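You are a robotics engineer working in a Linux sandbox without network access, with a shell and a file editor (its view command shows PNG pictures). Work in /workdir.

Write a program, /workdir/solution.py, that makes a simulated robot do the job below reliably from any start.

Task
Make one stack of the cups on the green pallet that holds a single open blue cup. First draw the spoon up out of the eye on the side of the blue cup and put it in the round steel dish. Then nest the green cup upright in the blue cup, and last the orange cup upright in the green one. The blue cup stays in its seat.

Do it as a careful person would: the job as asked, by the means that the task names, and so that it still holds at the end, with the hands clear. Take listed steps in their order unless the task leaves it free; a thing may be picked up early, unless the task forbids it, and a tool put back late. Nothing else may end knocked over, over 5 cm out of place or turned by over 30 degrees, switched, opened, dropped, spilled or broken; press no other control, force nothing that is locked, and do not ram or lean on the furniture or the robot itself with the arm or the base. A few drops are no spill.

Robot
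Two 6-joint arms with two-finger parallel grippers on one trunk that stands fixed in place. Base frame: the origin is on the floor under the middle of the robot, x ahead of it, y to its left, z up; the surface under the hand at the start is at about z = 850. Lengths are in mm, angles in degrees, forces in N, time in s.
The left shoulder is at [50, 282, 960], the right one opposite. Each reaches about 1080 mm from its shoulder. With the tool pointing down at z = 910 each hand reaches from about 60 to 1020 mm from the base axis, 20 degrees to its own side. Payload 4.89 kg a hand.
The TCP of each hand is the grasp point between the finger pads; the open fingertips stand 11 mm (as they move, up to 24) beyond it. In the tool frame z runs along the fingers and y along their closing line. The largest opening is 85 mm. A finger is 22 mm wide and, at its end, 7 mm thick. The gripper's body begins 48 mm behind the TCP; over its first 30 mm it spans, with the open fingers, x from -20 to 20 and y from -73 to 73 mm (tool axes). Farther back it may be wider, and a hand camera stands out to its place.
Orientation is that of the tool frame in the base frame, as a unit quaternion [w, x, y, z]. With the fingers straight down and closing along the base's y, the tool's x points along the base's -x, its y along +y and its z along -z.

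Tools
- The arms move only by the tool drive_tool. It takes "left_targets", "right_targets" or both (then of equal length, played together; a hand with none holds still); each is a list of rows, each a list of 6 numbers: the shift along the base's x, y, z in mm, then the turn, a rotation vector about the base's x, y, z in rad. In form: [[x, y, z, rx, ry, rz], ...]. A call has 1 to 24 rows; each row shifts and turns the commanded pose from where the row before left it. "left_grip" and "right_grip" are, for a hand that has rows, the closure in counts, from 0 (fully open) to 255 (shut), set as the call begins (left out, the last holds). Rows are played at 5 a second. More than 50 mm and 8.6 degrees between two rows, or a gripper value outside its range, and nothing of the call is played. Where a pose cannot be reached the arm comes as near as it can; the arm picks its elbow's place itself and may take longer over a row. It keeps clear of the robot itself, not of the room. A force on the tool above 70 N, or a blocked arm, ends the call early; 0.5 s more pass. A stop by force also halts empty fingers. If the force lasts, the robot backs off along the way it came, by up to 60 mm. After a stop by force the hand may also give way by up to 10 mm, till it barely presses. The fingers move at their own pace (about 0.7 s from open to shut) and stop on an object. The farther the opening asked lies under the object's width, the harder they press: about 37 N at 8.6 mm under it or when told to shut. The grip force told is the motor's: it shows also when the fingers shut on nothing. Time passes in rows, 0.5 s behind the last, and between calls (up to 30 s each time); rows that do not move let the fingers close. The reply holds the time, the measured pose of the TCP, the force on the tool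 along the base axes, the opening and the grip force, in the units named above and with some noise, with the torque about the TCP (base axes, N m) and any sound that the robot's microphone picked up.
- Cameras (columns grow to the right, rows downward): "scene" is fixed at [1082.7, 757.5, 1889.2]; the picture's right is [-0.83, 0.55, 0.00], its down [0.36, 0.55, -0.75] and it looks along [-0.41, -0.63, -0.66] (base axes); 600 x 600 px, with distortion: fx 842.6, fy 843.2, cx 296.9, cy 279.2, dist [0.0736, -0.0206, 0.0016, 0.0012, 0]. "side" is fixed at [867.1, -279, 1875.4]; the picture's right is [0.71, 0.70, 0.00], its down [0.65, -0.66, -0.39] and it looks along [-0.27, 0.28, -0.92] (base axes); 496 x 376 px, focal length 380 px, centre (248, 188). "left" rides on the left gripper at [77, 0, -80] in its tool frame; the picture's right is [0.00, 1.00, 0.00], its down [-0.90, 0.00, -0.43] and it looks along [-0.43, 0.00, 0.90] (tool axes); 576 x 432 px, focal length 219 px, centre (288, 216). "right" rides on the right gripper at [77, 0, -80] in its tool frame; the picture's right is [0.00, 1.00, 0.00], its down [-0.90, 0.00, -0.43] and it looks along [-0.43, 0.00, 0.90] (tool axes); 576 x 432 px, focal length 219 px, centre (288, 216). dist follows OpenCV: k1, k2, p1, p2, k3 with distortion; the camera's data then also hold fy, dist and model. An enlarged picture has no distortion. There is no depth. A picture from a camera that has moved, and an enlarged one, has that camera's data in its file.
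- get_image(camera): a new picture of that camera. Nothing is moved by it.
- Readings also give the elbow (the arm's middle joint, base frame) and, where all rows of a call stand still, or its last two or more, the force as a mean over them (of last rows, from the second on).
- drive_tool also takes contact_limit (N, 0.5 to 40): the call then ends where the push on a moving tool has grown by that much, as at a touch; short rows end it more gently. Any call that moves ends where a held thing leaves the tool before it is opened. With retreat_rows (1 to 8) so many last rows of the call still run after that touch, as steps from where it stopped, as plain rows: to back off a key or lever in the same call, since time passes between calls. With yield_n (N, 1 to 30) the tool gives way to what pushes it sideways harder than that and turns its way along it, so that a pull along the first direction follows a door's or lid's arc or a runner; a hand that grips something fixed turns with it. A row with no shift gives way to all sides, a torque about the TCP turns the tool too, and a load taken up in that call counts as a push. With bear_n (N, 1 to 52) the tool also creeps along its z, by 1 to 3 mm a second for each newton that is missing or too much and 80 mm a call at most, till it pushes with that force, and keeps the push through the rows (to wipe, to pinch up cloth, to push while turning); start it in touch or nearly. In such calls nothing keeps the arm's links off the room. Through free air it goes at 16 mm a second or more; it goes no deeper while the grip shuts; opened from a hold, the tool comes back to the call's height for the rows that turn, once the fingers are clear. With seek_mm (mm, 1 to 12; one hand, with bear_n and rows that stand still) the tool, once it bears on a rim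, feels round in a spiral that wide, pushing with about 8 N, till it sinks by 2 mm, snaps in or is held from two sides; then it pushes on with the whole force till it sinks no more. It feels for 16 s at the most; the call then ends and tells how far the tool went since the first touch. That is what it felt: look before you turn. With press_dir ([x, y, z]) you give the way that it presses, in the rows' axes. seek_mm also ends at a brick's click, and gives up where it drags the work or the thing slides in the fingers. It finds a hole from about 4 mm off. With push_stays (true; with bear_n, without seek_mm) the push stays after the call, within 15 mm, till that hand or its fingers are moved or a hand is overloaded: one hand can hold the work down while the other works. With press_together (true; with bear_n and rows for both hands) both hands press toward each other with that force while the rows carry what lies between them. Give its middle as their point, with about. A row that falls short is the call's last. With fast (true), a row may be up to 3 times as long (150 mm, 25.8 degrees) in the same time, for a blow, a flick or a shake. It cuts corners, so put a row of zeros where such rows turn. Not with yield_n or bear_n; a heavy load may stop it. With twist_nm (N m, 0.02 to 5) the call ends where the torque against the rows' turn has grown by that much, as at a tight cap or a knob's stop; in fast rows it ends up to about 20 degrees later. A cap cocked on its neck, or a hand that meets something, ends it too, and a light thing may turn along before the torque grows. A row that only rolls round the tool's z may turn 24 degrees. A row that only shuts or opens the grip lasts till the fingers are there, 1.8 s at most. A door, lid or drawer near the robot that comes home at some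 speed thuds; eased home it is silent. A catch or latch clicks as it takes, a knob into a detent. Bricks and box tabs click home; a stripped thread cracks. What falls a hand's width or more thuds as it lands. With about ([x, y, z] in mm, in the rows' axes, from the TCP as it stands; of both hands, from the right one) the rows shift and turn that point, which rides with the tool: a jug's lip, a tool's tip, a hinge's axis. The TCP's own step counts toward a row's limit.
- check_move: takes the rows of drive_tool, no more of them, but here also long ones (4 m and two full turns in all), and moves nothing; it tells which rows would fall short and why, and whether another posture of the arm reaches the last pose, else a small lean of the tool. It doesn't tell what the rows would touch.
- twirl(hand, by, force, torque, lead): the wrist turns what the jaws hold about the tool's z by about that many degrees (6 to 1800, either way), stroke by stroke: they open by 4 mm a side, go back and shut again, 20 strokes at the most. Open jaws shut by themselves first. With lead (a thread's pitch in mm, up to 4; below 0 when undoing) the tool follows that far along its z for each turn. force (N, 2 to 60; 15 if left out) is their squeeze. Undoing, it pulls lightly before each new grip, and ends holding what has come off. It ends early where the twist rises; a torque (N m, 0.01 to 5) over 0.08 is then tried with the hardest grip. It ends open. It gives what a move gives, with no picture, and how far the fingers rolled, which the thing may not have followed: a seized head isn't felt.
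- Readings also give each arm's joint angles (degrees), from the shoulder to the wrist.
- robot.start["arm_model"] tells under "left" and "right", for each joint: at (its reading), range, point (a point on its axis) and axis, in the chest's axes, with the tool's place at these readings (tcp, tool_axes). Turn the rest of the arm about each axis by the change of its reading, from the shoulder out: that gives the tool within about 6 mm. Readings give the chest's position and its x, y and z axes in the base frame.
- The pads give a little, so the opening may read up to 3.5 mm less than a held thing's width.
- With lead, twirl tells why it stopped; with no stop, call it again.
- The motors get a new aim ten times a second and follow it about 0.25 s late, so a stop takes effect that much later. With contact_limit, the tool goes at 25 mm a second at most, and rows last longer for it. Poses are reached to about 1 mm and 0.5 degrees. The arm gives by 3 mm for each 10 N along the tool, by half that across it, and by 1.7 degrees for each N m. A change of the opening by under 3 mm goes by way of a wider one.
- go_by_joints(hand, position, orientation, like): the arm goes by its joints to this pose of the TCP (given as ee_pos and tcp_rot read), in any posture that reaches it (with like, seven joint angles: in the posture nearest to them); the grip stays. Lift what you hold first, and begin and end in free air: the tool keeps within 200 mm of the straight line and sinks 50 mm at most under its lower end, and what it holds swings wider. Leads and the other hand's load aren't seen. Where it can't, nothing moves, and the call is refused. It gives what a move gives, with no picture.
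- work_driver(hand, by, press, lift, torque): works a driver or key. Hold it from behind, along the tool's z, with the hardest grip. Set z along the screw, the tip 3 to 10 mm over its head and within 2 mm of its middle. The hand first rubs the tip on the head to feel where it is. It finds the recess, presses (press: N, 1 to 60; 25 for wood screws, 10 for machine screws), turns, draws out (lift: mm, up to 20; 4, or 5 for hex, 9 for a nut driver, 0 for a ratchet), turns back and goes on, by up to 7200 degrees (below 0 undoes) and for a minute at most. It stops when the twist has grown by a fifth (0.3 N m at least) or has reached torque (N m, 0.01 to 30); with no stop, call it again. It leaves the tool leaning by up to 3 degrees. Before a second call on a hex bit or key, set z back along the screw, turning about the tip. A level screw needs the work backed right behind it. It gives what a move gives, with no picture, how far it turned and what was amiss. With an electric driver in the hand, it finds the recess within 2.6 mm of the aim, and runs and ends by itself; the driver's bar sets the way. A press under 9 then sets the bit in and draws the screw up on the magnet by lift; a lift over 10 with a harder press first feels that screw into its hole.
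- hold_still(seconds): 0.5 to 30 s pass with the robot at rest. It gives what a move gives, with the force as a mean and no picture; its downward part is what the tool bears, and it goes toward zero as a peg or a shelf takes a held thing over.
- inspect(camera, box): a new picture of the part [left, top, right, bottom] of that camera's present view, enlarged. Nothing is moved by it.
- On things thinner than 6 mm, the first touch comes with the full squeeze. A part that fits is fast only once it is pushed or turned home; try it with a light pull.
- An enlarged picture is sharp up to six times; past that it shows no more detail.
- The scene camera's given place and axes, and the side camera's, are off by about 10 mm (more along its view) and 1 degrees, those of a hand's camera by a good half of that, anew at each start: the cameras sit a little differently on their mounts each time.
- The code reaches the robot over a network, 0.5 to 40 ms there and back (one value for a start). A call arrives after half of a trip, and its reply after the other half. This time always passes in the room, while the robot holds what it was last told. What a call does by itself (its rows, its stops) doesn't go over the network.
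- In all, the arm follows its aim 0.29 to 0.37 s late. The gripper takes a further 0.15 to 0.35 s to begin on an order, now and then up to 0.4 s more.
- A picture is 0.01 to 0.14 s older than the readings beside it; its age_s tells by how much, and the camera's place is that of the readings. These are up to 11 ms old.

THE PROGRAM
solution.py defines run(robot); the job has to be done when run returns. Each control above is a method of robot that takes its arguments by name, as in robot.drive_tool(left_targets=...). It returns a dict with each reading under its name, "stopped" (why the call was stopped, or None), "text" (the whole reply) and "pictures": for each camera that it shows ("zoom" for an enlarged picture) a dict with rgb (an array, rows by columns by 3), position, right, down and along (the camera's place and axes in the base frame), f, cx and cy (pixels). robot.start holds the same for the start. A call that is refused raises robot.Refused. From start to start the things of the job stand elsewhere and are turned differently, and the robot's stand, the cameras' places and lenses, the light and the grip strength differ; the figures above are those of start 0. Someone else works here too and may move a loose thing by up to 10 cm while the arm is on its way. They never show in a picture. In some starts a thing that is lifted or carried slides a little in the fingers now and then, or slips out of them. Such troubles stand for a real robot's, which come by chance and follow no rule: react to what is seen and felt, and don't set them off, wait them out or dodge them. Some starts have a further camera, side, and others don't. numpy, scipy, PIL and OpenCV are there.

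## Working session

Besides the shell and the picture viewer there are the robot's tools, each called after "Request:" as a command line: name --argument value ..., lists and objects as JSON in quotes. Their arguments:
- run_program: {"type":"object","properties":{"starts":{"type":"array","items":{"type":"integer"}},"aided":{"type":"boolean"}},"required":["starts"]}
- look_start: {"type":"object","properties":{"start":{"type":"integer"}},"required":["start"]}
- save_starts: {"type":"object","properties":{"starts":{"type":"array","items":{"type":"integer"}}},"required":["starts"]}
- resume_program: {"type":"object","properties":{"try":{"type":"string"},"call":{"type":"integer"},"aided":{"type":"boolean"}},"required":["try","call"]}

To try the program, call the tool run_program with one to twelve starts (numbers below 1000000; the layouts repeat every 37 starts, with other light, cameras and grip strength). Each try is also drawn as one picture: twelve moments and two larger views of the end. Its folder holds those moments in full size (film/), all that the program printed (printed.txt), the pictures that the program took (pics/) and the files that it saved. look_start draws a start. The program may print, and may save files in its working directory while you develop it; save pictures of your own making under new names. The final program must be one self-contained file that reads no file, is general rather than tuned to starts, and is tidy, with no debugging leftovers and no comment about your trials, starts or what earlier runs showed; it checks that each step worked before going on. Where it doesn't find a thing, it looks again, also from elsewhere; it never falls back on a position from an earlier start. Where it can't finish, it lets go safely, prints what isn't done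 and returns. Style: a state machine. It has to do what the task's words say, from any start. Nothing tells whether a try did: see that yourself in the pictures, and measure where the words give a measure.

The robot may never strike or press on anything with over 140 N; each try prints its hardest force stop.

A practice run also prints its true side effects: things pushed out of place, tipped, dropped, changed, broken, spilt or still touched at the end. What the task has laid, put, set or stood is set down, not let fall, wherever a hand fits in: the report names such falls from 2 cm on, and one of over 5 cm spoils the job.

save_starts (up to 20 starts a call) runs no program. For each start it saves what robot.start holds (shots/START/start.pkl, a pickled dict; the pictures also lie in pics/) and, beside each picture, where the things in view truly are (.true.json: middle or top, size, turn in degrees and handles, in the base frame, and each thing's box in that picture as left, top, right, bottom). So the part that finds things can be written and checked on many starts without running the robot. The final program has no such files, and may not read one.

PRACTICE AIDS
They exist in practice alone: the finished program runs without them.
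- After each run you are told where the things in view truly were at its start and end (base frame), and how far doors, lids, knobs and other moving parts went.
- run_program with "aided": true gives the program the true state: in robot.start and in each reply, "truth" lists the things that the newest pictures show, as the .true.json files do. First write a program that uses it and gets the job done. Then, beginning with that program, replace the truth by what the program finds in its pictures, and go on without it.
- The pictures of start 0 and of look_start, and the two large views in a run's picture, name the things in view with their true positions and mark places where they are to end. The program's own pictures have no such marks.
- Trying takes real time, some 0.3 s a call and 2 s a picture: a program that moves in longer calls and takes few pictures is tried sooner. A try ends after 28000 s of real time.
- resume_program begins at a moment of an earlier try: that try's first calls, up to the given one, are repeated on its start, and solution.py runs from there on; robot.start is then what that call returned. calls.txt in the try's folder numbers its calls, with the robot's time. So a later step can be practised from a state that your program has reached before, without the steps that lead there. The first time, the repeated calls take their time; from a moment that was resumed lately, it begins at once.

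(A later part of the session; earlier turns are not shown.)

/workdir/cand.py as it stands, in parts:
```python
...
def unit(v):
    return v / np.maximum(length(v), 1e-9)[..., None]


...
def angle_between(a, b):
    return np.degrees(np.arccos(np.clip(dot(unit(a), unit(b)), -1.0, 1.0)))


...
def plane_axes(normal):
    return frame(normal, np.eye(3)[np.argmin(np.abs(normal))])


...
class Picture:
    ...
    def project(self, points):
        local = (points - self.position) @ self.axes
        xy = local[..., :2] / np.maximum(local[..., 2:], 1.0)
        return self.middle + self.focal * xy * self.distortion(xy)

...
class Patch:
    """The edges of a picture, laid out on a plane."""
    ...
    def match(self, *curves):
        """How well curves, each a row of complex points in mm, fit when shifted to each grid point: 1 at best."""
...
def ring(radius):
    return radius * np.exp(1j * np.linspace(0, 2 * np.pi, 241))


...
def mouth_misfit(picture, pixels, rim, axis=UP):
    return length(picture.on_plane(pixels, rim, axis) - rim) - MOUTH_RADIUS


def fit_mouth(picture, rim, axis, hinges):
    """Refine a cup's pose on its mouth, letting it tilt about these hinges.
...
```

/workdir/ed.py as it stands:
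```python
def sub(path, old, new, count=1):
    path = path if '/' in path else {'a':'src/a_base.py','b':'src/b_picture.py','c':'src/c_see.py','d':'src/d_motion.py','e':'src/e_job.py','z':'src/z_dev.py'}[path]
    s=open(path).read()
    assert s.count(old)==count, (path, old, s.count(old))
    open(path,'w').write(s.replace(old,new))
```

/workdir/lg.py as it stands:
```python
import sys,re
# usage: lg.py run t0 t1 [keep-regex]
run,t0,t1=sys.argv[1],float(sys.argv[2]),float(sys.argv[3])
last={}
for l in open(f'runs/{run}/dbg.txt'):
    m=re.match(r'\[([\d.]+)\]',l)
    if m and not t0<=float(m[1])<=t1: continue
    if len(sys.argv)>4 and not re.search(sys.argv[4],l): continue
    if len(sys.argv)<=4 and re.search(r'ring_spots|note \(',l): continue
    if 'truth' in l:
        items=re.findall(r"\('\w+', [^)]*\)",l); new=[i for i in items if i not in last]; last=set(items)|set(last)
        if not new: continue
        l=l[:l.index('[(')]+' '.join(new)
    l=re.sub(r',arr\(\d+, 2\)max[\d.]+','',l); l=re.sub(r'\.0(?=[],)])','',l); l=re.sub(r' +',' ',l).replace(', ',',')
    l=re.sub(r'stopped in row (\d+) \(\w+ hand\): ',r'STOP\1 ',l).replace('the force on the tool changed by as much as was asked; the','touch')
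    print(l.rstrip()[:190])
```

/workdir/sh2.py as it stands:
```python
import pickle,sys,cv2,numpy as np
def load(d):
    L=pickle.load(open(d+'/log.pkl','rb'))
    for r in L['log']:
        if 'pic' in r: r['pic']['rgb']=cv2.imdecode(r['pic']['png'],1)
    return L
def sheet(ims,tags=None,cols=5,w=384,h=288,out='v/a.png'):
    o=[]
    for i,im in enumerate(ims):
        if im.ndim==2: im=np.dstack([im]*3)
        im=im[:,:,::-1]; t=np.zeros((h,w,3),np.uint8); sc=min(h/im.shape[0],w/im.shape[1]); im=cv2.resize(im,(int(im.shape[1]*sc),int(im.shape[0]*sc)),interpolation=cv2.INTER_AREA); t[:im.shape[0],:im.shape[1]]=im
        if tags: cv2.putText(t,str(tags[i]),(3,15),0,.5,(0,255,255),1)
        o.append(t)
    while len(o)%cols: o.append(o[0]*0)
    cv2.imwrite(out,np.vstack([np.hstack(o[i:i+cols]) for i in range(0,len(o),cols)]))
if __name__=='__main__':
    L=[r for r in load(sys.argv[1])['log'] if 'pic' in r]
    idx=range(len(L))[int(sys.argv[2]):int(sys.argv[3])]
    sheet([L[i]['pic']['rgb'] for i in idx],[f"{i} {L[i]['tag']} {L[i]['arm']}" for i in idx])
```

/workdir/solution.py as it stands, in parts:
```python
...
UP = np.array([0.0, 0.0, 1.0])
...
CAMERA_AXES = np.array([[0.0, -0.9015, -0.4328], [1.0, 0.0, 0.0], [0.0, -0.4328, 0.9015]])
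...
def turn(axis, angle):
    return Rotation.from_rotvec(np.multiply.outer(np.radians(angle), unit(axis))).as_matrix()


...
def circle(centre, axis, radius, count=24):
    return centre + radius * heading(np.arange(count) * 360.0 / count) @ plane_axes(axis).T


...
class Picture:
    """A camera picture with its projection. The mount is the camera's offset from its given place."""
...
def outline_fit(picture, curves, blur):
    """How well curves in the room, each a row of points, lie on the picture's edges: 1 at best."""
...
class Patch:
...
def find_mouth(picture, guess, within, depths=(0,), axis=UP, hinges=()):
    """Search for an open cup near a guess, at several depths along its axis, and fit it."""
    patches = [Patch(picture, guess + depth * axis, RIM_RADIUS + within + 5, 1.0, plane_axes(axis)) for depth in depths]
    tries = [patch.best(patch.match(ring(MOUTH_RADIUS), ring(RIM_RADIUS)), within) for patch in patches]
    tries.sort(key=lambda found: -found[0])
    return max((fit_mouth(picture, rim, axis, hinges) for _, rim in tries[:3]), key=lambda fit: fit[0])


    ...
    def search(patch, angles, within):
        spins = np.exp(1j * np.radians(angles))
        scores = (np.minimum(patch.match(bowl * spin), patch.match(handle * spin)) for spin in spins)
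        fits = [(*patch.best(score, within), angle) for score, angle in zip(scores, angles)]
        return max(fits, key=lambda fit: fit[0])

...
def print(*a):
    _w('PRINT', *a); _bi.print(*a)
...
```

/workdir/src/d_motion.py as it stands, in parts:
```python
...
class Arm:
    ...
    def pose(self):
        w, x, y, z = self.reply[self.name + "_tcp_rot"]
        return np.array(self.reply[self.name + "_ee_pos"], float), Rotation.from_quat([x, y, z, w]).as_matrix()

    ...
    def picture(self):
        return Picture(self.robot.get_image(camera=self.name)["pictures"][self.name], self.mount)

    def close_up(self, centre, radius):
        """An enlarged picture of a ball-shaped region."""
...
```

```bash
cd /workdir && python lg.py 036_start24 137 158; python lg.py 036_start24 208 230; cat runs/036_start24/printed.txt; ls runs/036_start24 runs/036_start24/film
```

```text
[137.5] go right [692,-130,970] n 5 err [0,0.2,0.8] post [517,21,117] w 6.7 42.8
[137.5] STATE nest_cup
[141.8] go right [856,-31,1079] n 11 err [0.2,-0.6,1] post [719,26,114] w 6.7 42.2
[141.8] plan 15 of 13 open 20 (-129.90,8)
[141.8] truth 31 ('cof',[857,-315,867],106,174) ('ste',[856,-311,871],104,0) ('cup',[904,-36,1040],-45,8) ('cup',[902,-33,925],-99,0) ('cup',[824,210,898],-162,0)
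[141.8] find_mouth (pic31,[895.3,-35.8,1085.5]) -> (0.63,[890.6,-35.9,1089.9],[-0.1,-0.14,0.98])
[141.8] find_mouth (pic31,[895.3,-35.8,1085.5]) -> (0.63,[890.6,-35.9,1089.9],[-0.1,-0.14,0.98])
[141.8] find_mouth (pic31,[895.3,-35.8,1085.5]) -> (0.61,[890.6,-35.9,1089.8],[-0.1,-0.14,0.98])
[141.8] measure_hold () -> 7.31
[144.3] go right [861,-31,1075] n 3 err [-0.3,1.2,-0.8] post [726,25,114] w 6.7 42.4
[144.3] plan 24 of 13 open 20 (-129.90,8)
[144.3] truth 32 ('cup',[908,-36,1034],-45,7)
[144.3] find_mouth (pic32,[894.7,-34.3,1083.6]) -> (0.61,[902.7,-32.1,1076.5],[-0.06,0.03,1])
[144.3] find_mouth (pic32,[894.7,-34.3,1083.6]) -> (0.63,[894.3,-34.4,1083.6],[-0.09,-0.11,0.99])
[144.3] find_mouth (pic32,[894.7,-34.3,1083.6]) -> (0.60,[902.6,-32.1,1076.6],[-0.06,0.03,1])
[144.3] measure_hold () -> 0.42
[147.7] go right [868,-24,1037] n 10 err [-0.8,-0.6,-0.8] post [744,20,114] w 6.7 42.6
[150.2] go right [869,-22,1000] n 8 err [-0.1,0.5,1.5] post [742,18,114] w 6.7 41.5
[152.2] go right [869,-22,1002] n 1 err [0.2,-0.4,-1.2] post [743,18,114] w 20.0 0.0
[154.1] go right [860,-41,1040] n 6 err [0.5,-1,0.6] post [742,17,112] w 20.0 0.0
[154.1] STATE check_stack
[156.4] go right [852,-103,1079] n 4 err [-1.1,-0.4,0.5] post [702,25,113] w 85.3 0.1
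[156.4] truth 33 ('cup',[911,-33,950],-46,0) ('cup',[904,-35,925],-99,0)
[156.4] find_mouth (pic33,[903.5,-25.1,972.5]) -> (1.00,[905.5,-27.4,997.8],[0,0,1])
[156.4] STATE find_cup
[208.5] go left [800,233,971] n 5 err [-1.1,0.8,0.5] post [616,21,118] w 6.9 41.9
[208.5] STATE nest_cup
[212.8] go left [872,7,1104] n 13 err [-0.1,-1.2,-0.1] post [753,34,133] w 6.9 42.2
[212.8] plan 63 of 6 open 20 (177.13,8)
[212.8] truth 46 ('cof',[857,-315,867],106,174) ('ste',[856,-311,871],104,0) ('cup',[911,-33,950],-46,0) ('cup',[904,-35,925],-99,0) ('cup',[890,-26,1062],172,8)
[212.8] find_mouth (pic46,[892.2,-27.9,1109.1]) -> (0.63,[889.6,-24.3,1113],[-0.17,-0,0.99])
[212.8] find_mouth (pic46,[892.2,-27.9,1109.1]) -> (0.62,[889.6,-24.2,1113],[-0.17,-0,0.98])
[212.8] find_mouth (pic46,[892.2,-27.9,1109.1]) -> (0.62,[897.6,-29.7,1105.7],[-0.01,0.07,1])
[212.8] measure_hold () -> 6.91
[215.2] go left [875,3,1100] n 3 err [0.8,0.7,0.3] post [760,33,133] w 6.9 42.2
[215.2] plan 68 of 6 open 20 (177.13,8)
[215.2] truth 47 ('cup',[892,-28,1058],172,7)
[215.2] find_mouth (pic47,[893,-26.1,1109.3]) -> (0.64,[893.1,-25.9,1109.3],[-0.14,0.01,0.99])
[215.2] find_mouth (pic47,[893,-26.1,1109.3]) -> (0.66,[893,-25.9,1109.3],[-0.14,0.01,0.99])
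[215.2] find_mouth (pic47,[893,-26.1,1109.3]) -> (0.63,[900.4,-31.1,1102.1],[0.01,0.08,1])
[215.2] measure_hold () -> 0.25
[218.6] go left [885,2,1061] n 10 err [0.6,0.7,-0.4] post [777,26,133] w 6.9 41.7
[221.1] go left [887,2,1025] n 8 err [-0.8,-0.2,1.2] post [773,25,132] w 6.9 42.7
[223.2] go left [886,2,1026] n 1 err [0.1,-0.3,-1.1] post [772,25,132] w 20.2 0.1
[225.1] go left [865,-3,1064] n 6 err [-0.5,-0.9,-0.2] post [770,24,131] w 20.2 0.0
[225.1] STATE check_stack
[226.8] go left [814,-37,1105] n 4 err [0.3,-0.8,2.4] post [744,28,128] w 85.2 0.1
[226.8] truth 48 ('cup',[909,-37,950],-46,0) ('cup',[902,-39,925],-99,0) ('cup',[895,-29,975],171,0)
[226.8] find_mouth (pic48,[905.5,-27.4,972.5]) -> (1.00,[903.3,-30.9,1022.5],[0.01,0,1])
pinch_cup: the green cup is not as it was seen
Done: the spoon is in the dish and the cups are stacked.
runs/036_start24:
calls.txt
dbg.txt
film
film.png
log.pkl
pics
printed.txt
solution.py

runs/036_start24/film:
00_0s.png
01_20s.png
02_31s.png
03_46s.png
04_64s.png
05_83s.png
06_102s.png
07_121s.png
08_144s.png
09_172s.png
10_205s.png
11_234s.png
```

```bash
cd /workdir && cat show.py && python show.py runs/036_start24 31 32 46 47
```

```text
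from sh2 import *
L=load(sys.argv[1])['log']; idx=[int(x) for x in sys.argv[2:]]
n=len(idx); big=n<=6
sheet([L[i]['pic']['rgb'] for i in idx],[f"{i} {L[i]['tag']} {L[i]['arm']}" for i in idx],cols=min(n,3 if big else 4),w=576 if big else 432,h=432 if big else 324)
```

View /workdir/v/a.png

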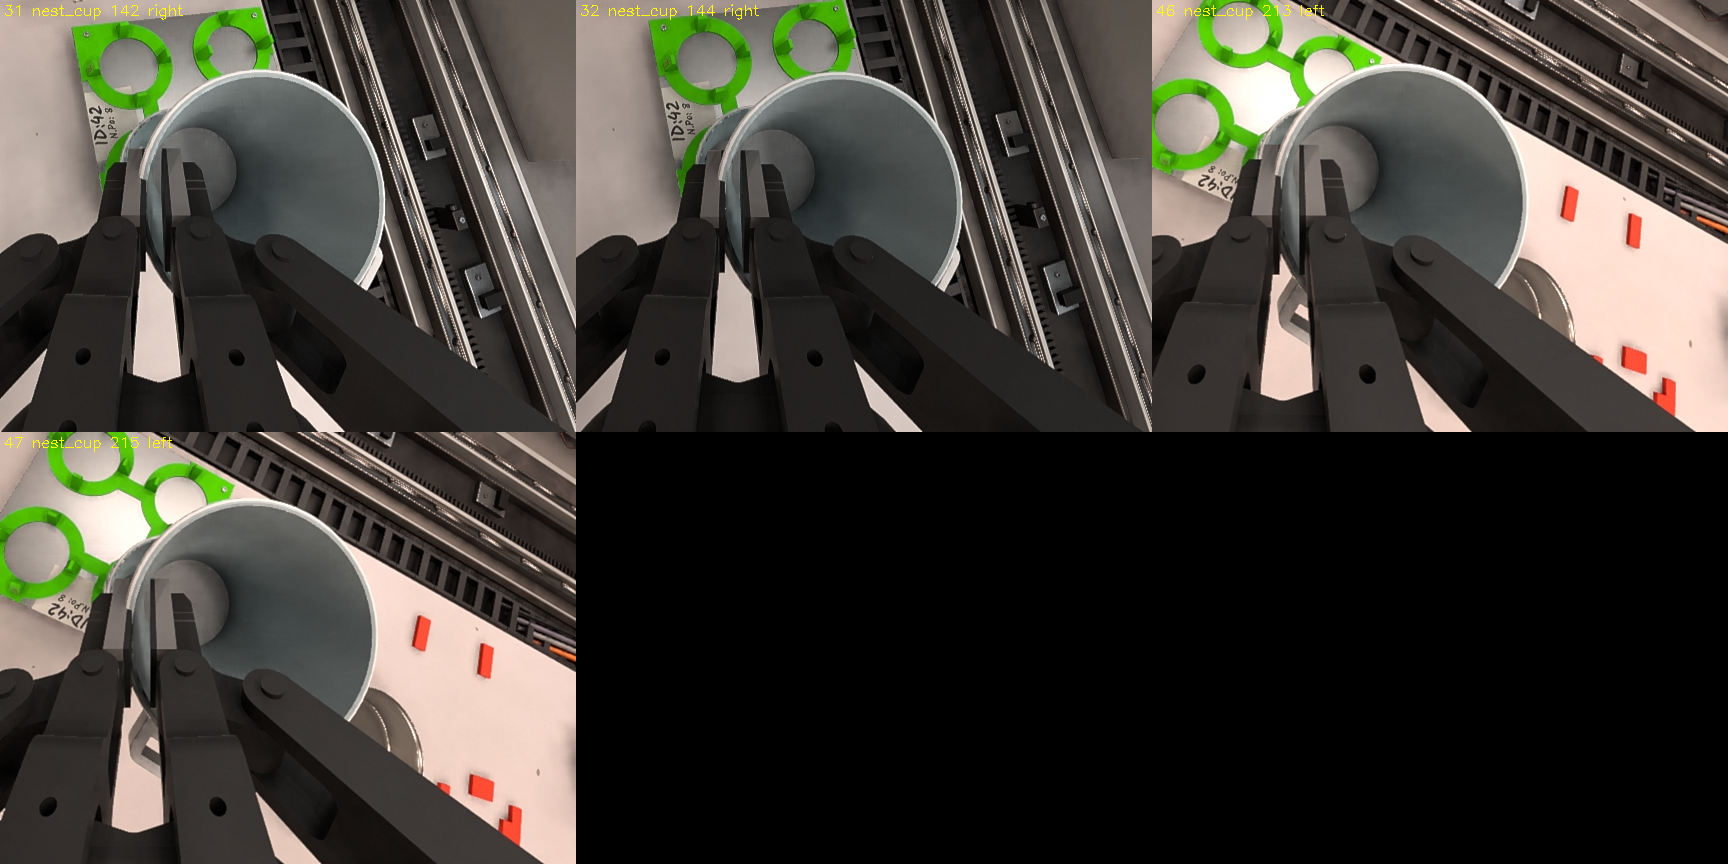

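```bash
cd /workdir && cat sh2.py && cat > t18.py <<'EOF'
from sh2 import *
import solution as S, glob, re
from solution import UP
def cases(run):
    D=load(run); L=D['log']
    txt=open(run+'/dbg.txt').read().split('\n')
    snaps=[s for s in D['snaps']]
    k=-1; seen=set(); held=None
    for l in txt:
        if 'STATE' in l:
            k+=1; st=snaps[k]['state']; held=snaps[k]['held']
        m=re.search(r'find_mouth \(pic(\d+)',l)
        if m and st=='nest_cup' and int(m[1]) not in seen:
            i=int(m[1]); seen.add(i)
            p=S.Picture(L[i]['pic'],L[i]['mount'])
            R=p.given_axes@S.CAMERA_AXES.T
            pos=p.given_position-R@S.CAMERA_PLACE
            h=held[1]
            yield i,p,pos+R@h['rim'],R@h['axis'],R
if __name__=='__main__':
  for run in sys.argv[1:]:
    for i,p,rim,axis,R in cases(run):
        c=R[:,1]
        fits=[S.find_mouth(p,rim,16,(-15,-10,-5,0,5),S.turn(c,t)@axis,c) for t in (0,10,-10)]
        out=[]
        for share,r,a,_ in fits:
            best=max((S.outline_fit(p,S.circle(r-d*a,a,rad,90)[None],0.6)[0],d,rad) for d in (86,88,90,92,94) for rad in np.arange(22,28,0.5))
            out.append(f"{share:.2f} tilt {np.degrees(np.cross(axis,a)@c):5.1f} floor {best[0]:.2f} d{best[1]} r{best[2]}")
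        print(run[5:],i,' | '.join(out),flush=True)
EOF
python t18.py runs/036_start24 runs/036_start25 runs/036_start23 runs/033_start18*
```

```text
import pickle,sys,cv2,numpy as np
def load(d):
    L=pickle.load(open(d+'/log.pkl','rb'))
    for r in L['log']:
        if 'pic' in r: r['pic']['rgb']=cv2.imdecode(r['pic']['png'],1)
    return L
def sheet(ims,tags=None,cols=5,w=384,h=288,out='v/a.png'):
    o=[]
    for i,im in enumerate(ims):
        if im.ndim==2: im=np.dstack([im]*3)
        im=im[:,:,::-1]; t=np.zeros((h,w,3),np.uint8); sc=min(h/im.shape[0],w/im.shape[1]); im=cv2.resize(im,(int(im.shape[1]*sc),int(im.shape[0]*sc)),interpolation=cv2.INTER_AREA); t[:im.shape[0],:im.shape[1]]=im
        if tags: cv2.putText(t,str(tags[i]),(3,15),0,.5,(0,255,255),1)
        o.append(t)
    while len(o)%cols: o.append(o[0]*0)
    cv2.imwrite(out,np.vstack([np.hstack(o[i:i+cols]) for i in range(0,len(o),cols)]))
if __name__=='__main__':
    L=[r for r in load(sys.argv[1])['log'] if 'pic' in r]
    idx=range(len(L))[int(sys.argv[2]):int(sys.argv[3])]
    sheet([L[i]['pic']['rgb'] for i in idx],[f"{i} {L[i]['tag']} {L[i]['arm']}" for i in idx])Traceback (most recent call last):
  File "/workdir/t18.py", line 24, in <module>
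    fits=[S.find_mouth(p,rim,16,(-15,-10,-5,0,5),S.turn(c,t)@axis,c) for t in (0,10,-10)]
          ~~~~~~~~~~~~^^^^^^^^^^^^^^^^^^^^^^^^^^^^^^^^^^^^^^^^^^^^^^
  File "/workdir/solution.py", line 1437, in g
    r = f(*a, **k); _w('  ', name, _fmt(a[skip:skip + 2]), '->', _fmt(r)); return r
                    ~~^^^^^^^^^^^^^^^^^^^^^^^^^^^^^^^^^^^^^^^^^^^^^^^^^^^
  File "/workdir/solution.py", line 1425, in _w
    _D['f'].write(f"[{_D['t']:.1f}] " + ' '.join(str(x) for x in a) + '\n'); _D['f'].flush()
    ^^^^^^^^^^^^^
AttributeError: 'NoneType' object has no attribute 'write'
```

```bash
cd /workdir && kill 10104 10221; cat src/a_base.py src/b_picture.py src/c_see.py src/d_motion.py src/e_job.py > cand.py && sed -i 's/import solution as S/import cand as S/; s/from solution import/from cand import/' t18.py && ls -d runs/033* | head -3; time python t18.py runs/036_start24 runs/036_start25 runs/036_start23 $(ls -d runs/033* | head -6)
```

```text
runs/033_start185
runs/033_start186
runs/033_start187
036_start24 31 0.63 tilt   2.3 floor 0.47 d86 r27.5 | 0.62 tilt   2.3 floor 0.46 d86 r27.5 | 0.59 tilt  -5.7 floor 0.27 d92 r23.0
036_start24 32 0.61 tilt  -5.9 floor 0.26 d94 r22.5 | 0.62 tilt   2.3 floor 0.41 d86 r27.5 | 0.64 tilt   2.5 floor 0.39 d86 r27.5
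036_start24 46 0.62 tilt  -7.8 floor 0.31 d94 r22.0 | 0.63 tilt   1.8 floor 0.40 d86 r27.5 | 0.62 tilt  -7.7 floor 0.31 d94 r22.0
036_start24 47 0.63 tilt   2.1 floor 0.35 d86 r26.0 | 0.64 tilt   2.1 floor 0.35 d86 r26.0 | 0.63 tilt  -7.5 floor 0.33 d94 r22.0
036_start25 25 0.58 tilt  -3.1 floor 0.32 d88 r22.5 | 0.64 tilt   4.5 floor 0.36 d86 r25.0 | 0.59 tilt   1.9 floor 0.51 d92 r27.5
036_start25 26 0.61 tilt   4.4 floor 0.38 d88 r24.5 | 0.61 tilt   4.4 floor 0.39 d90 r25.0 | 0.60 tilt   1.7 floor 0.57 d92 r27.5
036_start25 35 0.63 tilt   1.8 floor 0.47 d86 r24.5 | 0.63 tilt   1.8 floor 0.47 d86 r24.5 | 0.61 tilt  -6.6 floor 0.26 d90 r22.0
036_start25 36 0.62 tilt   1.8 floor 0.46 d86 r24.5 | 0.62 tilt   1.8 floor 0.46 d86 r24.5 | 0.60 tilt  -6.5 floor 0.27 d88 r22.0
036_start23 25 0.62 tilt  -0.8 floor 0.14 d94 r27.5 | 0.62 tilt  -0.7 floor 0.14 d94 r27.5 | 0.62 tilt  -0.7 floor 0.14 d94 r27.5
036_start23 26 0.63 tilt  -0.5 floor 0.22 d94 r27.5 | 0.63 tilt  -0.5 floor 0.17 d94 r27.5 | 0.63 tilt  -0.5 floor 0.19 d94 r27.5
036_start23 35 0.59 tilt  -0.3 floor 0.29 d94 r27.5 | 0.60 tilt  -0.3 floor 0.25 d94 r27.5 | 0.60 tilt  -0.3 floor 0.25 d94 r27.5
033_start185 30 0.66 tilt  -0.6 floor 0.30 d94 r27.5 | 0.66 tilt  -0.6 floor 0.27 d94 r27.5 | 0.66 tilt  -0.6 floor 0.28 d94 r27.5
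033_start185 31 0.67 tilt  -0.6 floor 0.26 d94 r27.5 | 0.66 tilt  -0.6 floor 0.26 d94 r27.5 | 0.67 tilt  -0.6 floor 0.26 d94 r27.5
033_start185 47 0.64 tilt  -0.4 floor 0.35 d94 r27.5 | 0.66 tilt  -0.4 floor 0.32 d94 r27.5 | 0.64 tilt  -0.4 floor 0.32 d94 r27.5
033_start185 48 0.64 tilt  -0.3 floor 0.34 d94 r27.5 | 0.64 tilt  -0.4 floor 0.32 d94 r27.5 | 0.64 tilt  -0.3 floor 0.33 d94 r27.5
033_start186 25 0.61 tilt  -0.5 floor 0.40 d94 r27.5 | 0.60 tilt  -0.6 floor 0.36 d94 r27.5 | 0.61 tilt  -0.6 floor 0.37 d94 r27.5
033_start186 34 0.60 tilt  -0.8 floor 0.22 d94 r27.5 | 0.59 tilt  -0.8 floor 0.22 d88 r23.0 | 0.59 tilt  -0.8 floor 0.23 d88 r23.0
033_start187 32 0.61 tilt  -0.2 floor 0.31 d94 r27.5 | 0.61 tilt  -0.2 floor 0.30 d94 r27.5 | 0.61 tilt  -0.3 floor 0.30 d94 r27.5
033_start187 41 0.60 tilt  -0.7 floor 0.43 d94 r27.5 | 0.61 tilt  -0.8 floor 0.39 d94 r27.5 | 0.62 tilt  -0.7 floor 0.41 d94 r27.5
033_start188 32 0.64 tilt   1.6 floor 0.34 d94 r27.5 | 0.64 tilt   1.7 floor 0.34 d94 r27.5 | 0.62 tilt   1.7 floor 0.33 d94 r27.5
033_start188 46 0.63 tilt  -0.1 floor 0.16 d92 r25.0 | 0.60 tilt  -0.2 floor 0.17 d94 r26.0 | 0.61 tilt  -0.3 floor 0.18 d94 r26.0
033_start188 47 0.61 tilt  -0.2 floor 0.17 d92 r25.5 | 0.61 tilt  -0.2 floor 0.17 d92 r25.5 | 0.61 tilt  -0.2 floor 0.17 d92 r25.5
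033_start189 25 0.61 tilt  -0.1 floor 0.37 d94 r27.5 | 0.62 tilt  -0.1 floor 0.35 d94 r27.5 | 0.62 tilt  -0.2 floor 0.34 d94 r27.5
033_start189 39 0.61 tilt  -0.1 floor 0.23 d94 r27.0 | 0.61 tilt  -0.1 floor 0.24 d94 r27.0 | 0.61 tilt  -0.2 floor 0.23 d94 r27.0
033_start190 32 0.62 tilt  -0.2 floor 0.33 d94 r27.5 | 0.61 tilt  -0.2 floor 0.33 d94 r27.5 | 0.61 tilt  -0.2 floor 0.33 d94 r27.5
033_start190 41 0.61 tilt  -0.3 floor 0.12 d92 r25.0 | 0.62 tilt  -0.5 floor 0.13 d92 r25.0 | 0.63 tilt  -0.4 floor 0.13 d92 r25.0
real	2m31.987s
user	2m1.808s
sys	0m30.303s
```

```bash
cd /workdir && cat > t19.py <<'EOF'
from t18 import *
ims=[];tags=[];maps=[]
ds=np.arange(80,112,2.); rs=np.arange(22,34,0.5)
keep=[]
for run in sys.argv[1:]:
    for i,p,rim,axis,R in cases(run):
        c=R[:,1]
        fits=[S.find_mouth(p,rim,16,(-5,0),S.turn(c,t)@axis,c) for t in (3,-10)]
        keep.append((run,i,p,rim,axis,R,fits))
        share,r,a,_=fits[0]
        cur=np.array([S.circle(r-d*a,a,rad,90) for d in ds for rad in rs])
        m=S.outline_fit(p,cur,0.6).reshape(len(ds),-1); maps.append(m)
        j=np.unravel_index(m.argmax(),m.shape)
        print(run,i,round(m.max(),2),ds[j[0]],rs[j[1]],flush=True)
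        im=p.rgb.copy()
        for (share,r,a,_),col in zip(fits,((255,0,0),(0,255,0))):
            for q in p.project(S.circle(r-93*a,a,27.5,40)): cv2.circle(im,tuple(np.round(q).astype(int)),1,col,-1)
        ims.append(im);tags.append(f'{run[5:]} {i}')
pickle.dump(keep,open('holds.pkl','wb'))
m=np.mean(maps,axis=0); j=np.unravel_index(m.argmax(),m.shape); print(m.max(),ds[j[0]],rs[j[1]])
sheet(ims[:12],tags,cols=4,w=432,h=324)
EOF
OMP_NUM_THREADS=1 python t19.py runs/036_start24 runs/036_start25 runs/033_start186 runs/033_start187  runs/033_start189
```

```text
runs/036_start24 31 0.36 96.0 33.5
runs/036_start24 32 0.36 98.0 33.5
runs/036_start24 46 0.61 82.0 24.5
runs/036_start24 47 0.57 80.0 24.0
runs/036_start25 25 0.38 98.0 32.0
runs/036_start25 26 0.4 98.0 32.0
runs/036_start25 35 0.36 92.0 33.0
runs/036_start25 36 0.4 96.0 33.0
runs/033_start186 25 0.39 94.0 27.5
runs/033_start186 34 0.3 96.0 28.0
runs/033_start187 32 0.32 94.0 27.5
runs/033_start187 41 0.43 94.0 27.5
runs/033_start189 25 0.38 92.0 28.5
runs/033_start189 39 0.33 108.0 22.0
0.2754565236834355 94.0 27.5
```

View /workdir/v/a.png

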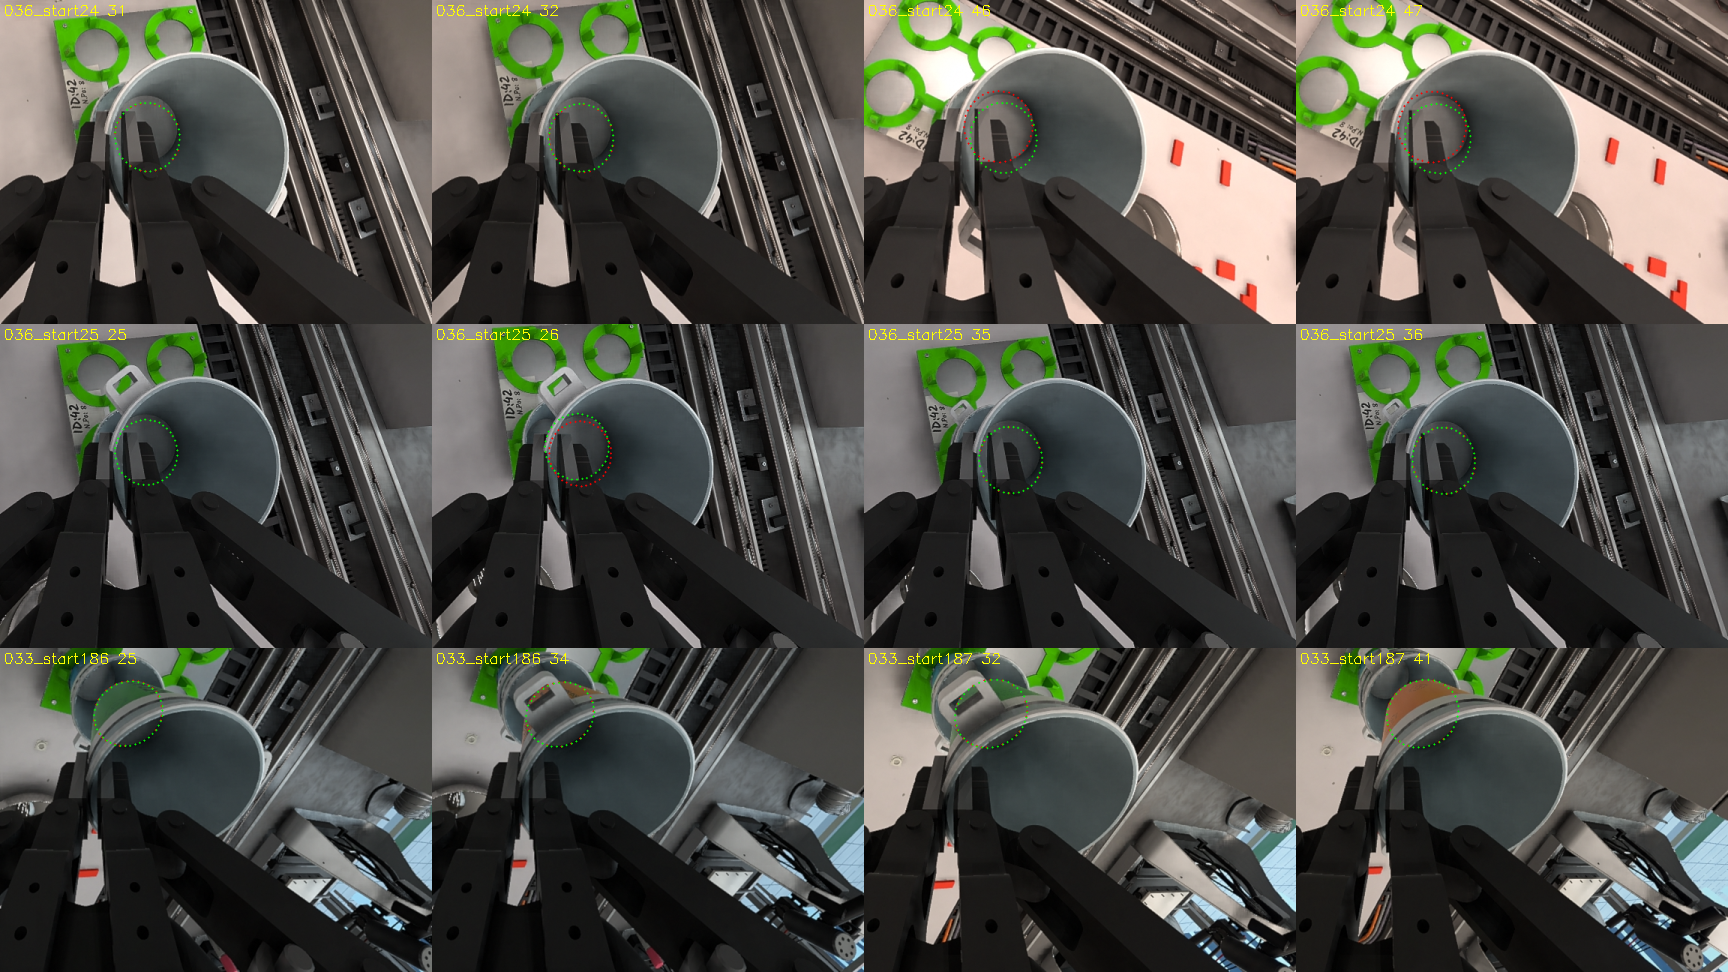

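```bash
cd /workdir && cat > t20.py <<'EOF'
from t18 import *
import os
keep=[]
for run in sorted(glob.glob('runs/036_*'))+sorted(glob.glob('runs/033_*'))[:8]:
    for i,p,rim,axis,R in cases(run):
        c=R[:,1]
        fits=[S.find_mouth(p,rim,16,(-15,-10,-5,0,5),S.turn(c,t)@axis,c) for t in (0,10,-10)]
        keep.append((run,i,p,rim,axis,R,fits))
pickle.dump(keep,open('holds.pkl','wb'))
EOF
OMP_NUM_THREADS=1 python t20.py; cat > t21.py <<'EOF'
from t18 import *
K=pickle.load(open('holds.pkl','rb'))
FD,FR=float(sys.argv[1]),float(sys.argv[2])
def aim(p,rim,axis):
    sc=[]
    for _ in range(4):
        patch=S.Patch(p,rim-FD*axis,FR+25,0.8,S.plane_axes(axis))
        score,floor=patch.best(patch.match(S.ring(FR)),20)
        share,rim,axis,_=S.fit_mouth(p,rim,S.unit(rim-floor),())
    return share,score,rim,axis
ims=[];tags=[]
for run,i,p,rim,axis,R,fits in K:
    sl=S.angle_between(axis,-R[:,2])
    if sl<20 and len(sys.argv)<4: continue
    if sl>=20 and len(sys.argv)>3: continue
    out=[]
    for f in fits:
        share,score,r,a=aim(p,f[1],f[2])
        t0=np.degrees(np.cross(axis,f[2])@R[:,1]); t=np.degrees(np.cross(axis,a)@R)
        out.append(f"{f[0]:.2f} {t0:4.1f} -> {share:.2f} {score:.2f} {t[1]:4.1f} {t[0]:4.1f} {np.round((r-rim)@R).astype(int)}")
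    print(run[5:],i,' | '.join(out))
    im=p.rgb.copy()
    for q in p.project(np.vstack([S.circle(r-FD*a,a,FR,40),S.circle(r,a,39.4,40)])): cv2.circle(im,tuple(np.round(q).astype(int)),1,(255,0,0),-1)
    ims.append(im);tags.append(f'{run[5:]} {i}')
sheet(ims[::2][:12],tags[::2],cols=4,w=432,h=324)
EOF
OMP_NUM_THREADS=1 python t21.py 93 26.5
```

```text
036_start24 31 0.63  2.3 -> 0.56 0.67 -1.0 -0.9 [ 2 -2 -1] | 0.62  2.3 -> 0.56 0.67 -1.0 -1.0 [ 2 -2 -1] | 0.59 -5.7 -> 0.56 0.67 -1.0 -0.8 [ 2 -2 -1]
036_start24 32 0.61 -5.9 -> 0.54 0.65 -0.7 -1.2 [ 1 -2 -1] | 0.62  2.3 -> 0.54 0.66 -1.0 -1.0 [ 1 -2 -1] | 0.64  2.5 -> 0.54 0.66 -0.8 -1.1 [ 1 -2 -1]
036_start24 46 0.62 -7.8 -> 0.61 0.62 -1.5 -1.2 [ 2 -2  0] | 0.63  1.8 -> 0.61 0.61 -1.5 -0.9 [ 2 -2 -1] | 0.62 -7.7 -> 0.61 0.62 -1.4 -1.1 [ 2 -2  0]
036_start24 47 0.63  2.1 -> 0.61 0.62 -1.4 -1.2 [ 2 -2  0] | 0.64  2.1 -> 0.61 0.61 -1.4 -1.3 [ 2 -2  0] | 0.63 -7.5 -> 0.61 0.61 -1.7 -0.9 [ 2 -2  0]
036_start25 25 0.58 -3.1 -> 0.58 0.52  1.0 -0.7 [ 1 -2  1] | 0.64  4.5 -> 0.58 0.52  1.1 -1.1 [ 1 -2  1] | 0.59  1.9 -> 0.58 0.52  1.0 -0.8 [ 1 -2  1]
036_start25 26 0.61  4.4 -> 0.53 0.49 -0.2  1.2 [1 0 1] | 0.61  4.4 -> 0.54 0.50  0.1  1.6 [ 1 -1  0] | 0.60  1.7 -> 0.58 0.51  0.9 -0.8 [ 1 -1  1]
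036_start25 35 0.63  1.8 -> 0.59 0.56  0.3 -2.4 [ 0 -2 -1] | 0.63  1.8 -> 0.61 0.55 -1.5 -0.5 [ 1 -2 -1] | 0.61 -6.6 -> 0.50 0.55  0.5 -2.7 [ 1 -4 -2]
036_start25 36 0.62  1.8 -> 0.59 0.55 -1.6 -0.4 [ 1 -2 -1] | 0.62  1.8 -> 0.61 0.56 -1.6 -0.5 [ 1 -2 -1] | 0.60 -6.5 -> 0.59 0.56 -1.4 -0.8 [ 1 -2 -1]
036_start61 25 0.64  2.8 -> 0.58 0.57 -0.5 -0.9 [ 1 -2  0] | 0.67  2.8 -> 0.61 0.57 -0.5 -1.0 [ 1 -2  0] | 0.59 -6.0 -> 0.61 0.59 -0.3 -1.2 [ 1 -2  0]
036_start61 26 0.66  2.8 -> 0.57 0.57  0.1 -1.3 [ 1 -2  0] | 0.64  2.8 -> 0.57 0.56  0.1 -1.3 [ 1 -2  0] | 0.56 -5.9 -> 0.58 0.58 -0.2 -1.2 [ 1 -2  0]
036_start61 40 0.67  1.8 -> 0.61 0.55 -1.0 -1.1 [ 1 -2  0] | 0.68  1.8 -> 0.61 0.55 -1.2 -0.6 [ 1 -2  0] | 0.59 -6.3 -> 0.61 0.56 -1.3 -0.6 [ 1 -2  0]
036_start61 41 0.68  1.8 -> 0.62 0.54 -1.0 -1.1 [ 1 -2  0] | 0.68  1.8 -> 0.62 0.54 -1.0 -1.2 [ 1 -2  0] | 0.60 -6.2 -> 0.62 0.54 -1.0 -1.2 [ 1 -2  0]
036_start62 25 0.60  0.2 -> 0.61 0.66 -0.8 -0.1 [ 1 -2 -1] | 0.61 -6.9 -> 0.60 0.68 -0.5 -0.1 [ 1 -2 -1] | 0.59 -6.7 -> 0.61 0.67 -0.7 -0.3 [ 1 -2 -1]
036_start62 26 0.59  2.5 -> 0.61 0.63 -0.4 -0.2 [ 1 -2 -1] | 0.59  2.5 -> 0.62 0.64 -0.4 -0.2 [ 1 -2 -1] | 0.61 -6.7 -> 0.62 0.64 -0.5 -0.3 [ 1 -2 -1]
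036_start62 35 0.61  2.2 -> 0.60 0.65 -0.8  0.1 [ 1 -2 -1] | 0.62  2.2 -> 0.60 0.65 -0.8 -0.0 [ 1 -2 -1] | 0.61 -7.4 -> 0.59 0.65 -0.9 -0.2 [ 1 -2 -1]
036_start62 36 0.61 -7.1 -> 0.60 0.62 -0.6 -0.3 [ 1 -2 -1] | 0.62  2.3 -> 0.60 0.62 -0.7 -0.0 [ 1 -2 -1] | 0.58 -7.4 -> 0.60 0.61 -0.5 -0.1 [ 1 -2 -1]
```

```bash
cd /workdir && OMP_NUM_THREADS=1 python t21.py 93 26.5 x | cut -c1-125; for a in "91 26.5" "93 25.5" "93 27.5" "91 25.5"; do echo $a; OMP_NUM_THREADS=1 python t21.py $a | awk '{s+=$6; f+=$7} END {print s/NR, f/NR}'; done
```

```text
036_start23 25 0.62 -0.8 -> 0.21 0.39 10.9 -9.0 [2 5 0] | 0.62 -0.7 -> 0.26 0.39  8.1 -11.4 [1 2 3] | 0.62 -0.7 -> 0.19 0.46 
036_start23 26 0.63 -0.5 -> 0.21 0.45 11.0 -13.3 [ 0  1 12] | 0.63 -0.5 -> 0.24 0.45 10.5 -13.3 [ 0  1 14] | 0.63 -0.5 -> 0.2
036_start23 35 0.59 -0.3 -> 0.51 0.44  1.4  0.7 [ 1  3 -2] | 0.60 -0.3 -> 0.58 0.43  1.2 -2.1 [ 2  3 -4] | 0.60 -0.3 -> 0.51 
036_start29 30 0.61 -0.3 -> 0.20 0.44 13.6 11.9 [-2  0 -2] | 0.61 -0.3 -> 0.23 0.45 13.6 11.8 [-1  0 -2] | 0.61 -0.3 -> 0.17 
036_start29 39 0.61 -0.6 -> 0.62 0.38 -0.2  0.1 [ 1 -1 -1] | 0.42  6.3 -> 0.61 0.39 -0.4  0.6 [ 1 -1 -2] | 0.61 -0.6 -> 0.62 
036_start60 25 0.59 -0.7 -> 0.20 0.42 12.6 -8.0 [-2  0  1] | 0.60 -0.9 -> 0.24 0.40 10.6 -10.0 [0 0 3] | 0.60 -0.8 -> 0.22 0.
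036_start60 34 0.61 -0.6 -> 0.21 0.40 10.2 -7.8 [0 1 1] | 0.62 -0.7 -> 0.23 0.41  9.6 -5.8 [ 5  6 -3] | 0.61 -0.7 -> 0.26 0.4
036_start66 30 0.62 -0.0 -> 0.21 0.49 14.1  7.6 [-2  0  3] | 0.48 10.5 -> 0.27 0.45 12.9  8.1 [-1  0  8] | 0.61  0.0 -> 0.19 
036_start66 39 0.63 -2.5 -> 0.24 0.45 11.2 14.1 [ 0 -1 -3] | 0.63 -2.6 -> 0.22 0.43 12.5 11.2 [ 0 -1  2] | 0.63 -2.5 -> 0.66 
033_start185 30 0.66 -0.6 -> 0.22 0.44 12.5  9.8 [1 0 7] | 0.66 -0.6 -> 0.19 0.44 13.6  9.1 [-3  0  1] | 0.66 -0.6 -> 0.20 0.
033_start185 31 0.67 -0.6 -> 0.22 0.49 16.2 10.1 [-4  0  2] | 0.66 -0.6 -> 0.22 0.47 12.3  9.3 [0 0 6] | 0.67 -0.6 -> 0.20 0.
033_start185 47 0.64 -0.4 -> 0.62 0.42  0.3  0.8 [ 1 -1  1] | 0.66 -0.4 -> 0.63 0.42  0.5  0.2 [ 0 -1  2] | 0.64 -0.4 -> 0.63
033_start185 48 0.64 -0.3 -> 0.26 0.42  8.1  8.8 [-1  0  0] | 0.64 -0.4 -> 0.21 0.41  7.9  8.6 [ 2 -2  0] | 0.64 -0.3 -> 0.21
033_start186 25 0.61 -0.5 -> 0.33 0.47 11.6 12.1 [ 1  0 -2] | 0.60 -0.6 -> 0.33 0.46 11.7 12.4 [ 1  0 -2] | 0.61 -0.6 -> 0.32
033_start186 34 0.60 -0.8 -> 0.30 0.49  3.3 11.4 [0 0 4] | 0.59 -0.8 -> 0.22 0.50 14.7 14.0 [ 1 -1  5] | 0.59 -0.8 -> 0.21 0.
033_start187 32 0.61 -0.2 -> 0.19 0.48 14.3 12.3 [-3  0 -4] | 0.61 -0.2 -> 0.22 0.47 15.4 12.2 [-3  0 -3] | 0.61 -0.3 -> 0.20
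033_start187 41 0.60 -0.7 -> 0.60 0.42 -0.5  0.5 [ 1 -1  1] | 0.61 -0.8 -> 0.59 0.42 -0.1  0.1 [ 1 -1  1] | 0.62 -0.7 -> 0.59
033_start188 32 0.64  1.6 -> 0.27 0.45 11.1  8.0 [-2  0  2] | 0.64  1.7 -> 0.21 0.45 11.3  7.8 [-2  0  2] | 0.62  1.7 -> 0.23
033_start188 46 0.63 -0.1 -> 0.26 0.47 14.5 -6.8 [-2 -1  7] | 0.60 -0.2 -> 0.22 0.46 12.2 -9.8 [-1 -1  6] | 0.61 -0.3 -> 0.19
033_start188 47 0.61 -0.2 -> 0.23 0.45 12.3 -12.1 [0 0 6] | 0.61 -0.2 -> 0.24 0.46 14.0 -11.9 [0 0 7] | 0.61 -0.2 -> 0.21 0.4
033_start189 25 0.61 -0.1 -> 0.61 0.40 -0.2  0.7 [ 1 -1  0] | 0.62 -0.1 -> 0.59 0.39  0.0  1.0 [ 1 -1 -1] | 0.62 -0.2 -> 0.60
033_start189 39 0.61 -0.1 -> 0.27 0.52 11.1  5.7 [-2  1  4] | 0.61 -0.1 -> 0.24 0.52 13.2  5.4 [-3  0  1] | 0.61 -0.2 -> 0.26
033_start190 32 0.62 -0.2 -> 0.24 0.43 14.4 12.7 [ 0  0 -2] | 0.61 -0.2 -> 0.22 0.43 14.5 12.6 [ 0  0 -2] | 0.61 -0.2 -> 0.24
033_start190 41 0.61 -0.3 -> 0.36 0.46  1.7 10.4 [0 0 0] | 0.62 -0.5 -> 0.23 0.46  1.3  8.7 [ 0 -2  0] | 0.63 -0.4 -> 0.31 0.
033_start191 25 0.63 -0.4 -> 0.24 0.42  9.7 12.3 [ 1 -1  0] | 0.63 -0.3 -> 0.28 0.40  9.1 12.1 [ 1 -1  0] | 0.63 -0.5 -> 0.27
033_start191 48 0.63 -0.3 -> 0.19 0.44 15.0 12.9 [ 0 -2  1] | 0.63 -0.4 -> 0.22 0.43 15.9 13.1 [-4  0  1] | 0.63 -0.3 -> 0.23
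033_start191 49 0.62 -0.2 -> 0.20 0.43 13.8  8.7 [ 1 -2  4] | 0.64 -0.1 -> 0.16 0.46 13.8  9.2 [ 0 -1  4] | 0.62 -0.2 -> 0.26
033_start192 25 0.63 -0.3 -> 0.31 0.44  8.6  9.1 [ 1 -1 -2] | 0.63 -0.4 -> 0.30 0.46  8.8  9.4 [ 1 -1 -2] | 0.62 -0.3 -> 0.29
033_start192 34 0.61 -0.3 -> 0.30 0.46 12.8 11.8 [-1  0 -2] | 0.61 -0.3 -> 0.30 0.45 13.1 12.1 [-1  0 -2] | 0.61 -0.3 -> 0.31
91 26.5
0.580625 0.588125
93 25.5
0.595 0.57625
93 27.5
0.57625 0.580625
91 25.5
0.59375 0.594375
```

```bash
cd /workdir && cat ed.py && python - <<'EOF'
from ed import sub
sub('a','BOTTOM_RADIUS = 27.4\n','BOTTOM_RADIUS = 27.4\nFLOOR_RADIUS = 25.5\nFLOOR_DEPTH = 91.0\n')
sub('c','''def fit_mount(sightings, rim):''','''def find_pinched_cup(picture, rim, axis, hinge):
    """Search for a cup that may have turned about a hinge. Returns the share that fits, the rim and the axis.

    Where the floor shows through the mouth, the mouth alone leaves the tilt in doubt, and the floor's edge tells it.
    """
    fits = [find_mouth(picture, rim, 16, range(-15, 6, 5), turn(hinge, tilt) @ axis, hinge) for tilt in (0, 10, -10)]
    share, rim, axis = by_mouth = max(fits, key=lambda fit: fit[0])[:3]
    if mouth_misfit(picture, picture.project(rim - FLOOR_DEPTH * axis), rim, axis) > 0:
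        return by_mouth
    for _ in range(4):
        patch = Patch(picture, rim - FLOOR_DEPTH * axis, FLOOR_RADIUS + 25, 0.8, plane_axes(axis))
        score, floor = patch.best(patch.match(ring(FLOOR_RADIUS)), 20)
        share, rim, axis, _ = fit_mouth(picture, rim, unit(rim - floor), ())
    return (share, rim, axis) if share > 0.45 and score > 0.4 else by_mouth


def fit_mount(sightings, rim):''')
sub('e','''        picture = self.arm.close_up(rim, 70)
        closing = self.arm.pose[1][:, 1]
        fits = [find_mouth(picture, rim, 16, (-15, -10, -5, 0, 5), turn(closing, tilt) @ axis, closing)
                for tilt in (0, 10, -10)]
        share, seen, seen_axis, _ = max(fits, key=lambda fit: fit[0])
''','''        share, seen, seen_axis = find_pinched_cup(self.arm.close_up(rim, 70), rim, axis, self.arm.pose[1][:, 1])
''')
sub('z',"'find_mouth fit_mount","'find_pinched_cup find_mouth fit_mount")
EOF
cat src/a_base.py src/b_picture.py src/c_see.py src/d_motion.py src/e_job.py > cand.py; cat > t22.py <<'EOF'
from t18 import *
K=pickle.load(open('holds.pkl','rb'))
for run,i,p,rim,axis,R,fits in K[::1]:
    f=max(fits,key=lambda f:f[0])
    gate=S.mouth_misfit(p,p.project(f[1]-91*f[2]),f[1],f[2])
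    if gate>0: print(run[5:],i,'gate',round(float(gate))); continue
    share,r,a=S.find_pinched_cup(p,rim,axis,R[:,1]); t=np.degrees(np.cross(axis,a)@R)
    print(run[5:],i,'gate',round(float(gate)),f"{share:.2f} {t[1]:4.1f} {t[0]:4.1f} {np.round((r-rim)@R,1)}")
EOF
OMP_NUM_THREADS=1 python t22.py | awk '{printf "%s; ", $0} END {print ""}'
```

```text
def sub(path, old, new, count=1):
    path = path if '/' in path else {'a':'src/a_base.py','b':'src/b_picture.py','c':'src/c_see.py','d':'src/d_motion.py','e':'src/e_job.py','z':'src/z_dev.py'}[path]
    s=open(path).read()
    assert s.count(old)==count, (path, old, s.count(old))
    open(path,'w').write(s.replace(old,new))
036_start23 25 gate 7; 036_start23 26 gate 7; 036_start23 35 gate 9; 036_start24 31 gate -12 0.59 -0.6 -0.9 [ 1.6 -2.3 -1.1]; 036_start24 32 gate -12 0.59 -0.4 -1.0 [ 1.5 -2.3 -1. ]; 036_start24 46 gate -14 0.61 -1.1 -1.2 [ 1.7 -2.3 -0.6]; 036_start24 47 gate -13 0.61 -1.3 -1.0 [ 1.8 -2.3 -0.7]; 036_start25 25 gate -11 0.58  1.6 -1.0 [ 0.7 -1.8  0.5]; 036_start25 26 gate -11 0.59  1.5 -0.9 [ 0.7 -1.8  0.4]; 036_start25 35 gate -12 0.58  0.9 -2.9 [ 1.1 -4.2 -2.6]; 036_start25 36 gate -12 0.59 -1.1 -0.8 [ 0.8 -2.  -1. ]; 036_start29 30 gate 11; 036_start29 39 gate 11; 036_start60 25 gate 7; 036_start60 34 gate 6; 036_start61 25 gate -12 0.61  0.5 -1.3 [ 1.2 -2.4 -0.5]; 036_start61 26 gate -12 0.59  0.5 -1.3 [ 1.2 -2.4 -0.5]; 036_start61 40 gate -11 0.60 -0.9 -0.8 [ 1.3 -1.8 -0.1]; 036_start61 41 gate -11 0.62 -0.4 -1.0 [ 1.3 -1.9 -0.2]; 036_start62 25 gate -14 0.60 -0.3 -0.6 [ 1.1 -2.1 -0.7]; 036_start62 26 gate -14 0.62 -0.3 -0.8 [ 1.  -2.1 -0.5]; 036_start62 35 gate -13 0.59 -0.7 -0.9 [ 1.1 -2.2 -0.6]; 036_start62 36 gate -13 0.60 -0.6 -0.9 [ 1.1 -2.2 -0.6]; 036_start66 30 gate 10; 036_start66 39 gate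 7; 033_start185 30 gate 11; 033_start185 31 gate 11; 033_start185 47 gate 12; 033_start185 48 gate 12; 033_start186 25 gate 6; 033_start186 34 gate 6; 033_start187 32 gate 8; 033_start187 41 gate 7; 033_start188 32 gate 17; 033_start188 46 gate 9; 033_start188 47 gate 9; 033_start189 25 gate 14; 033_start189 39 gate 8; 033_start190 32 gate 9; 033_start190 41 gate 9; 033_start191 25 gate 11; 033_start191 48 gate 10; 033_start191 49 gate 10; 033_start192 25 gate 9; 033_start192 34 gate 9; 
```

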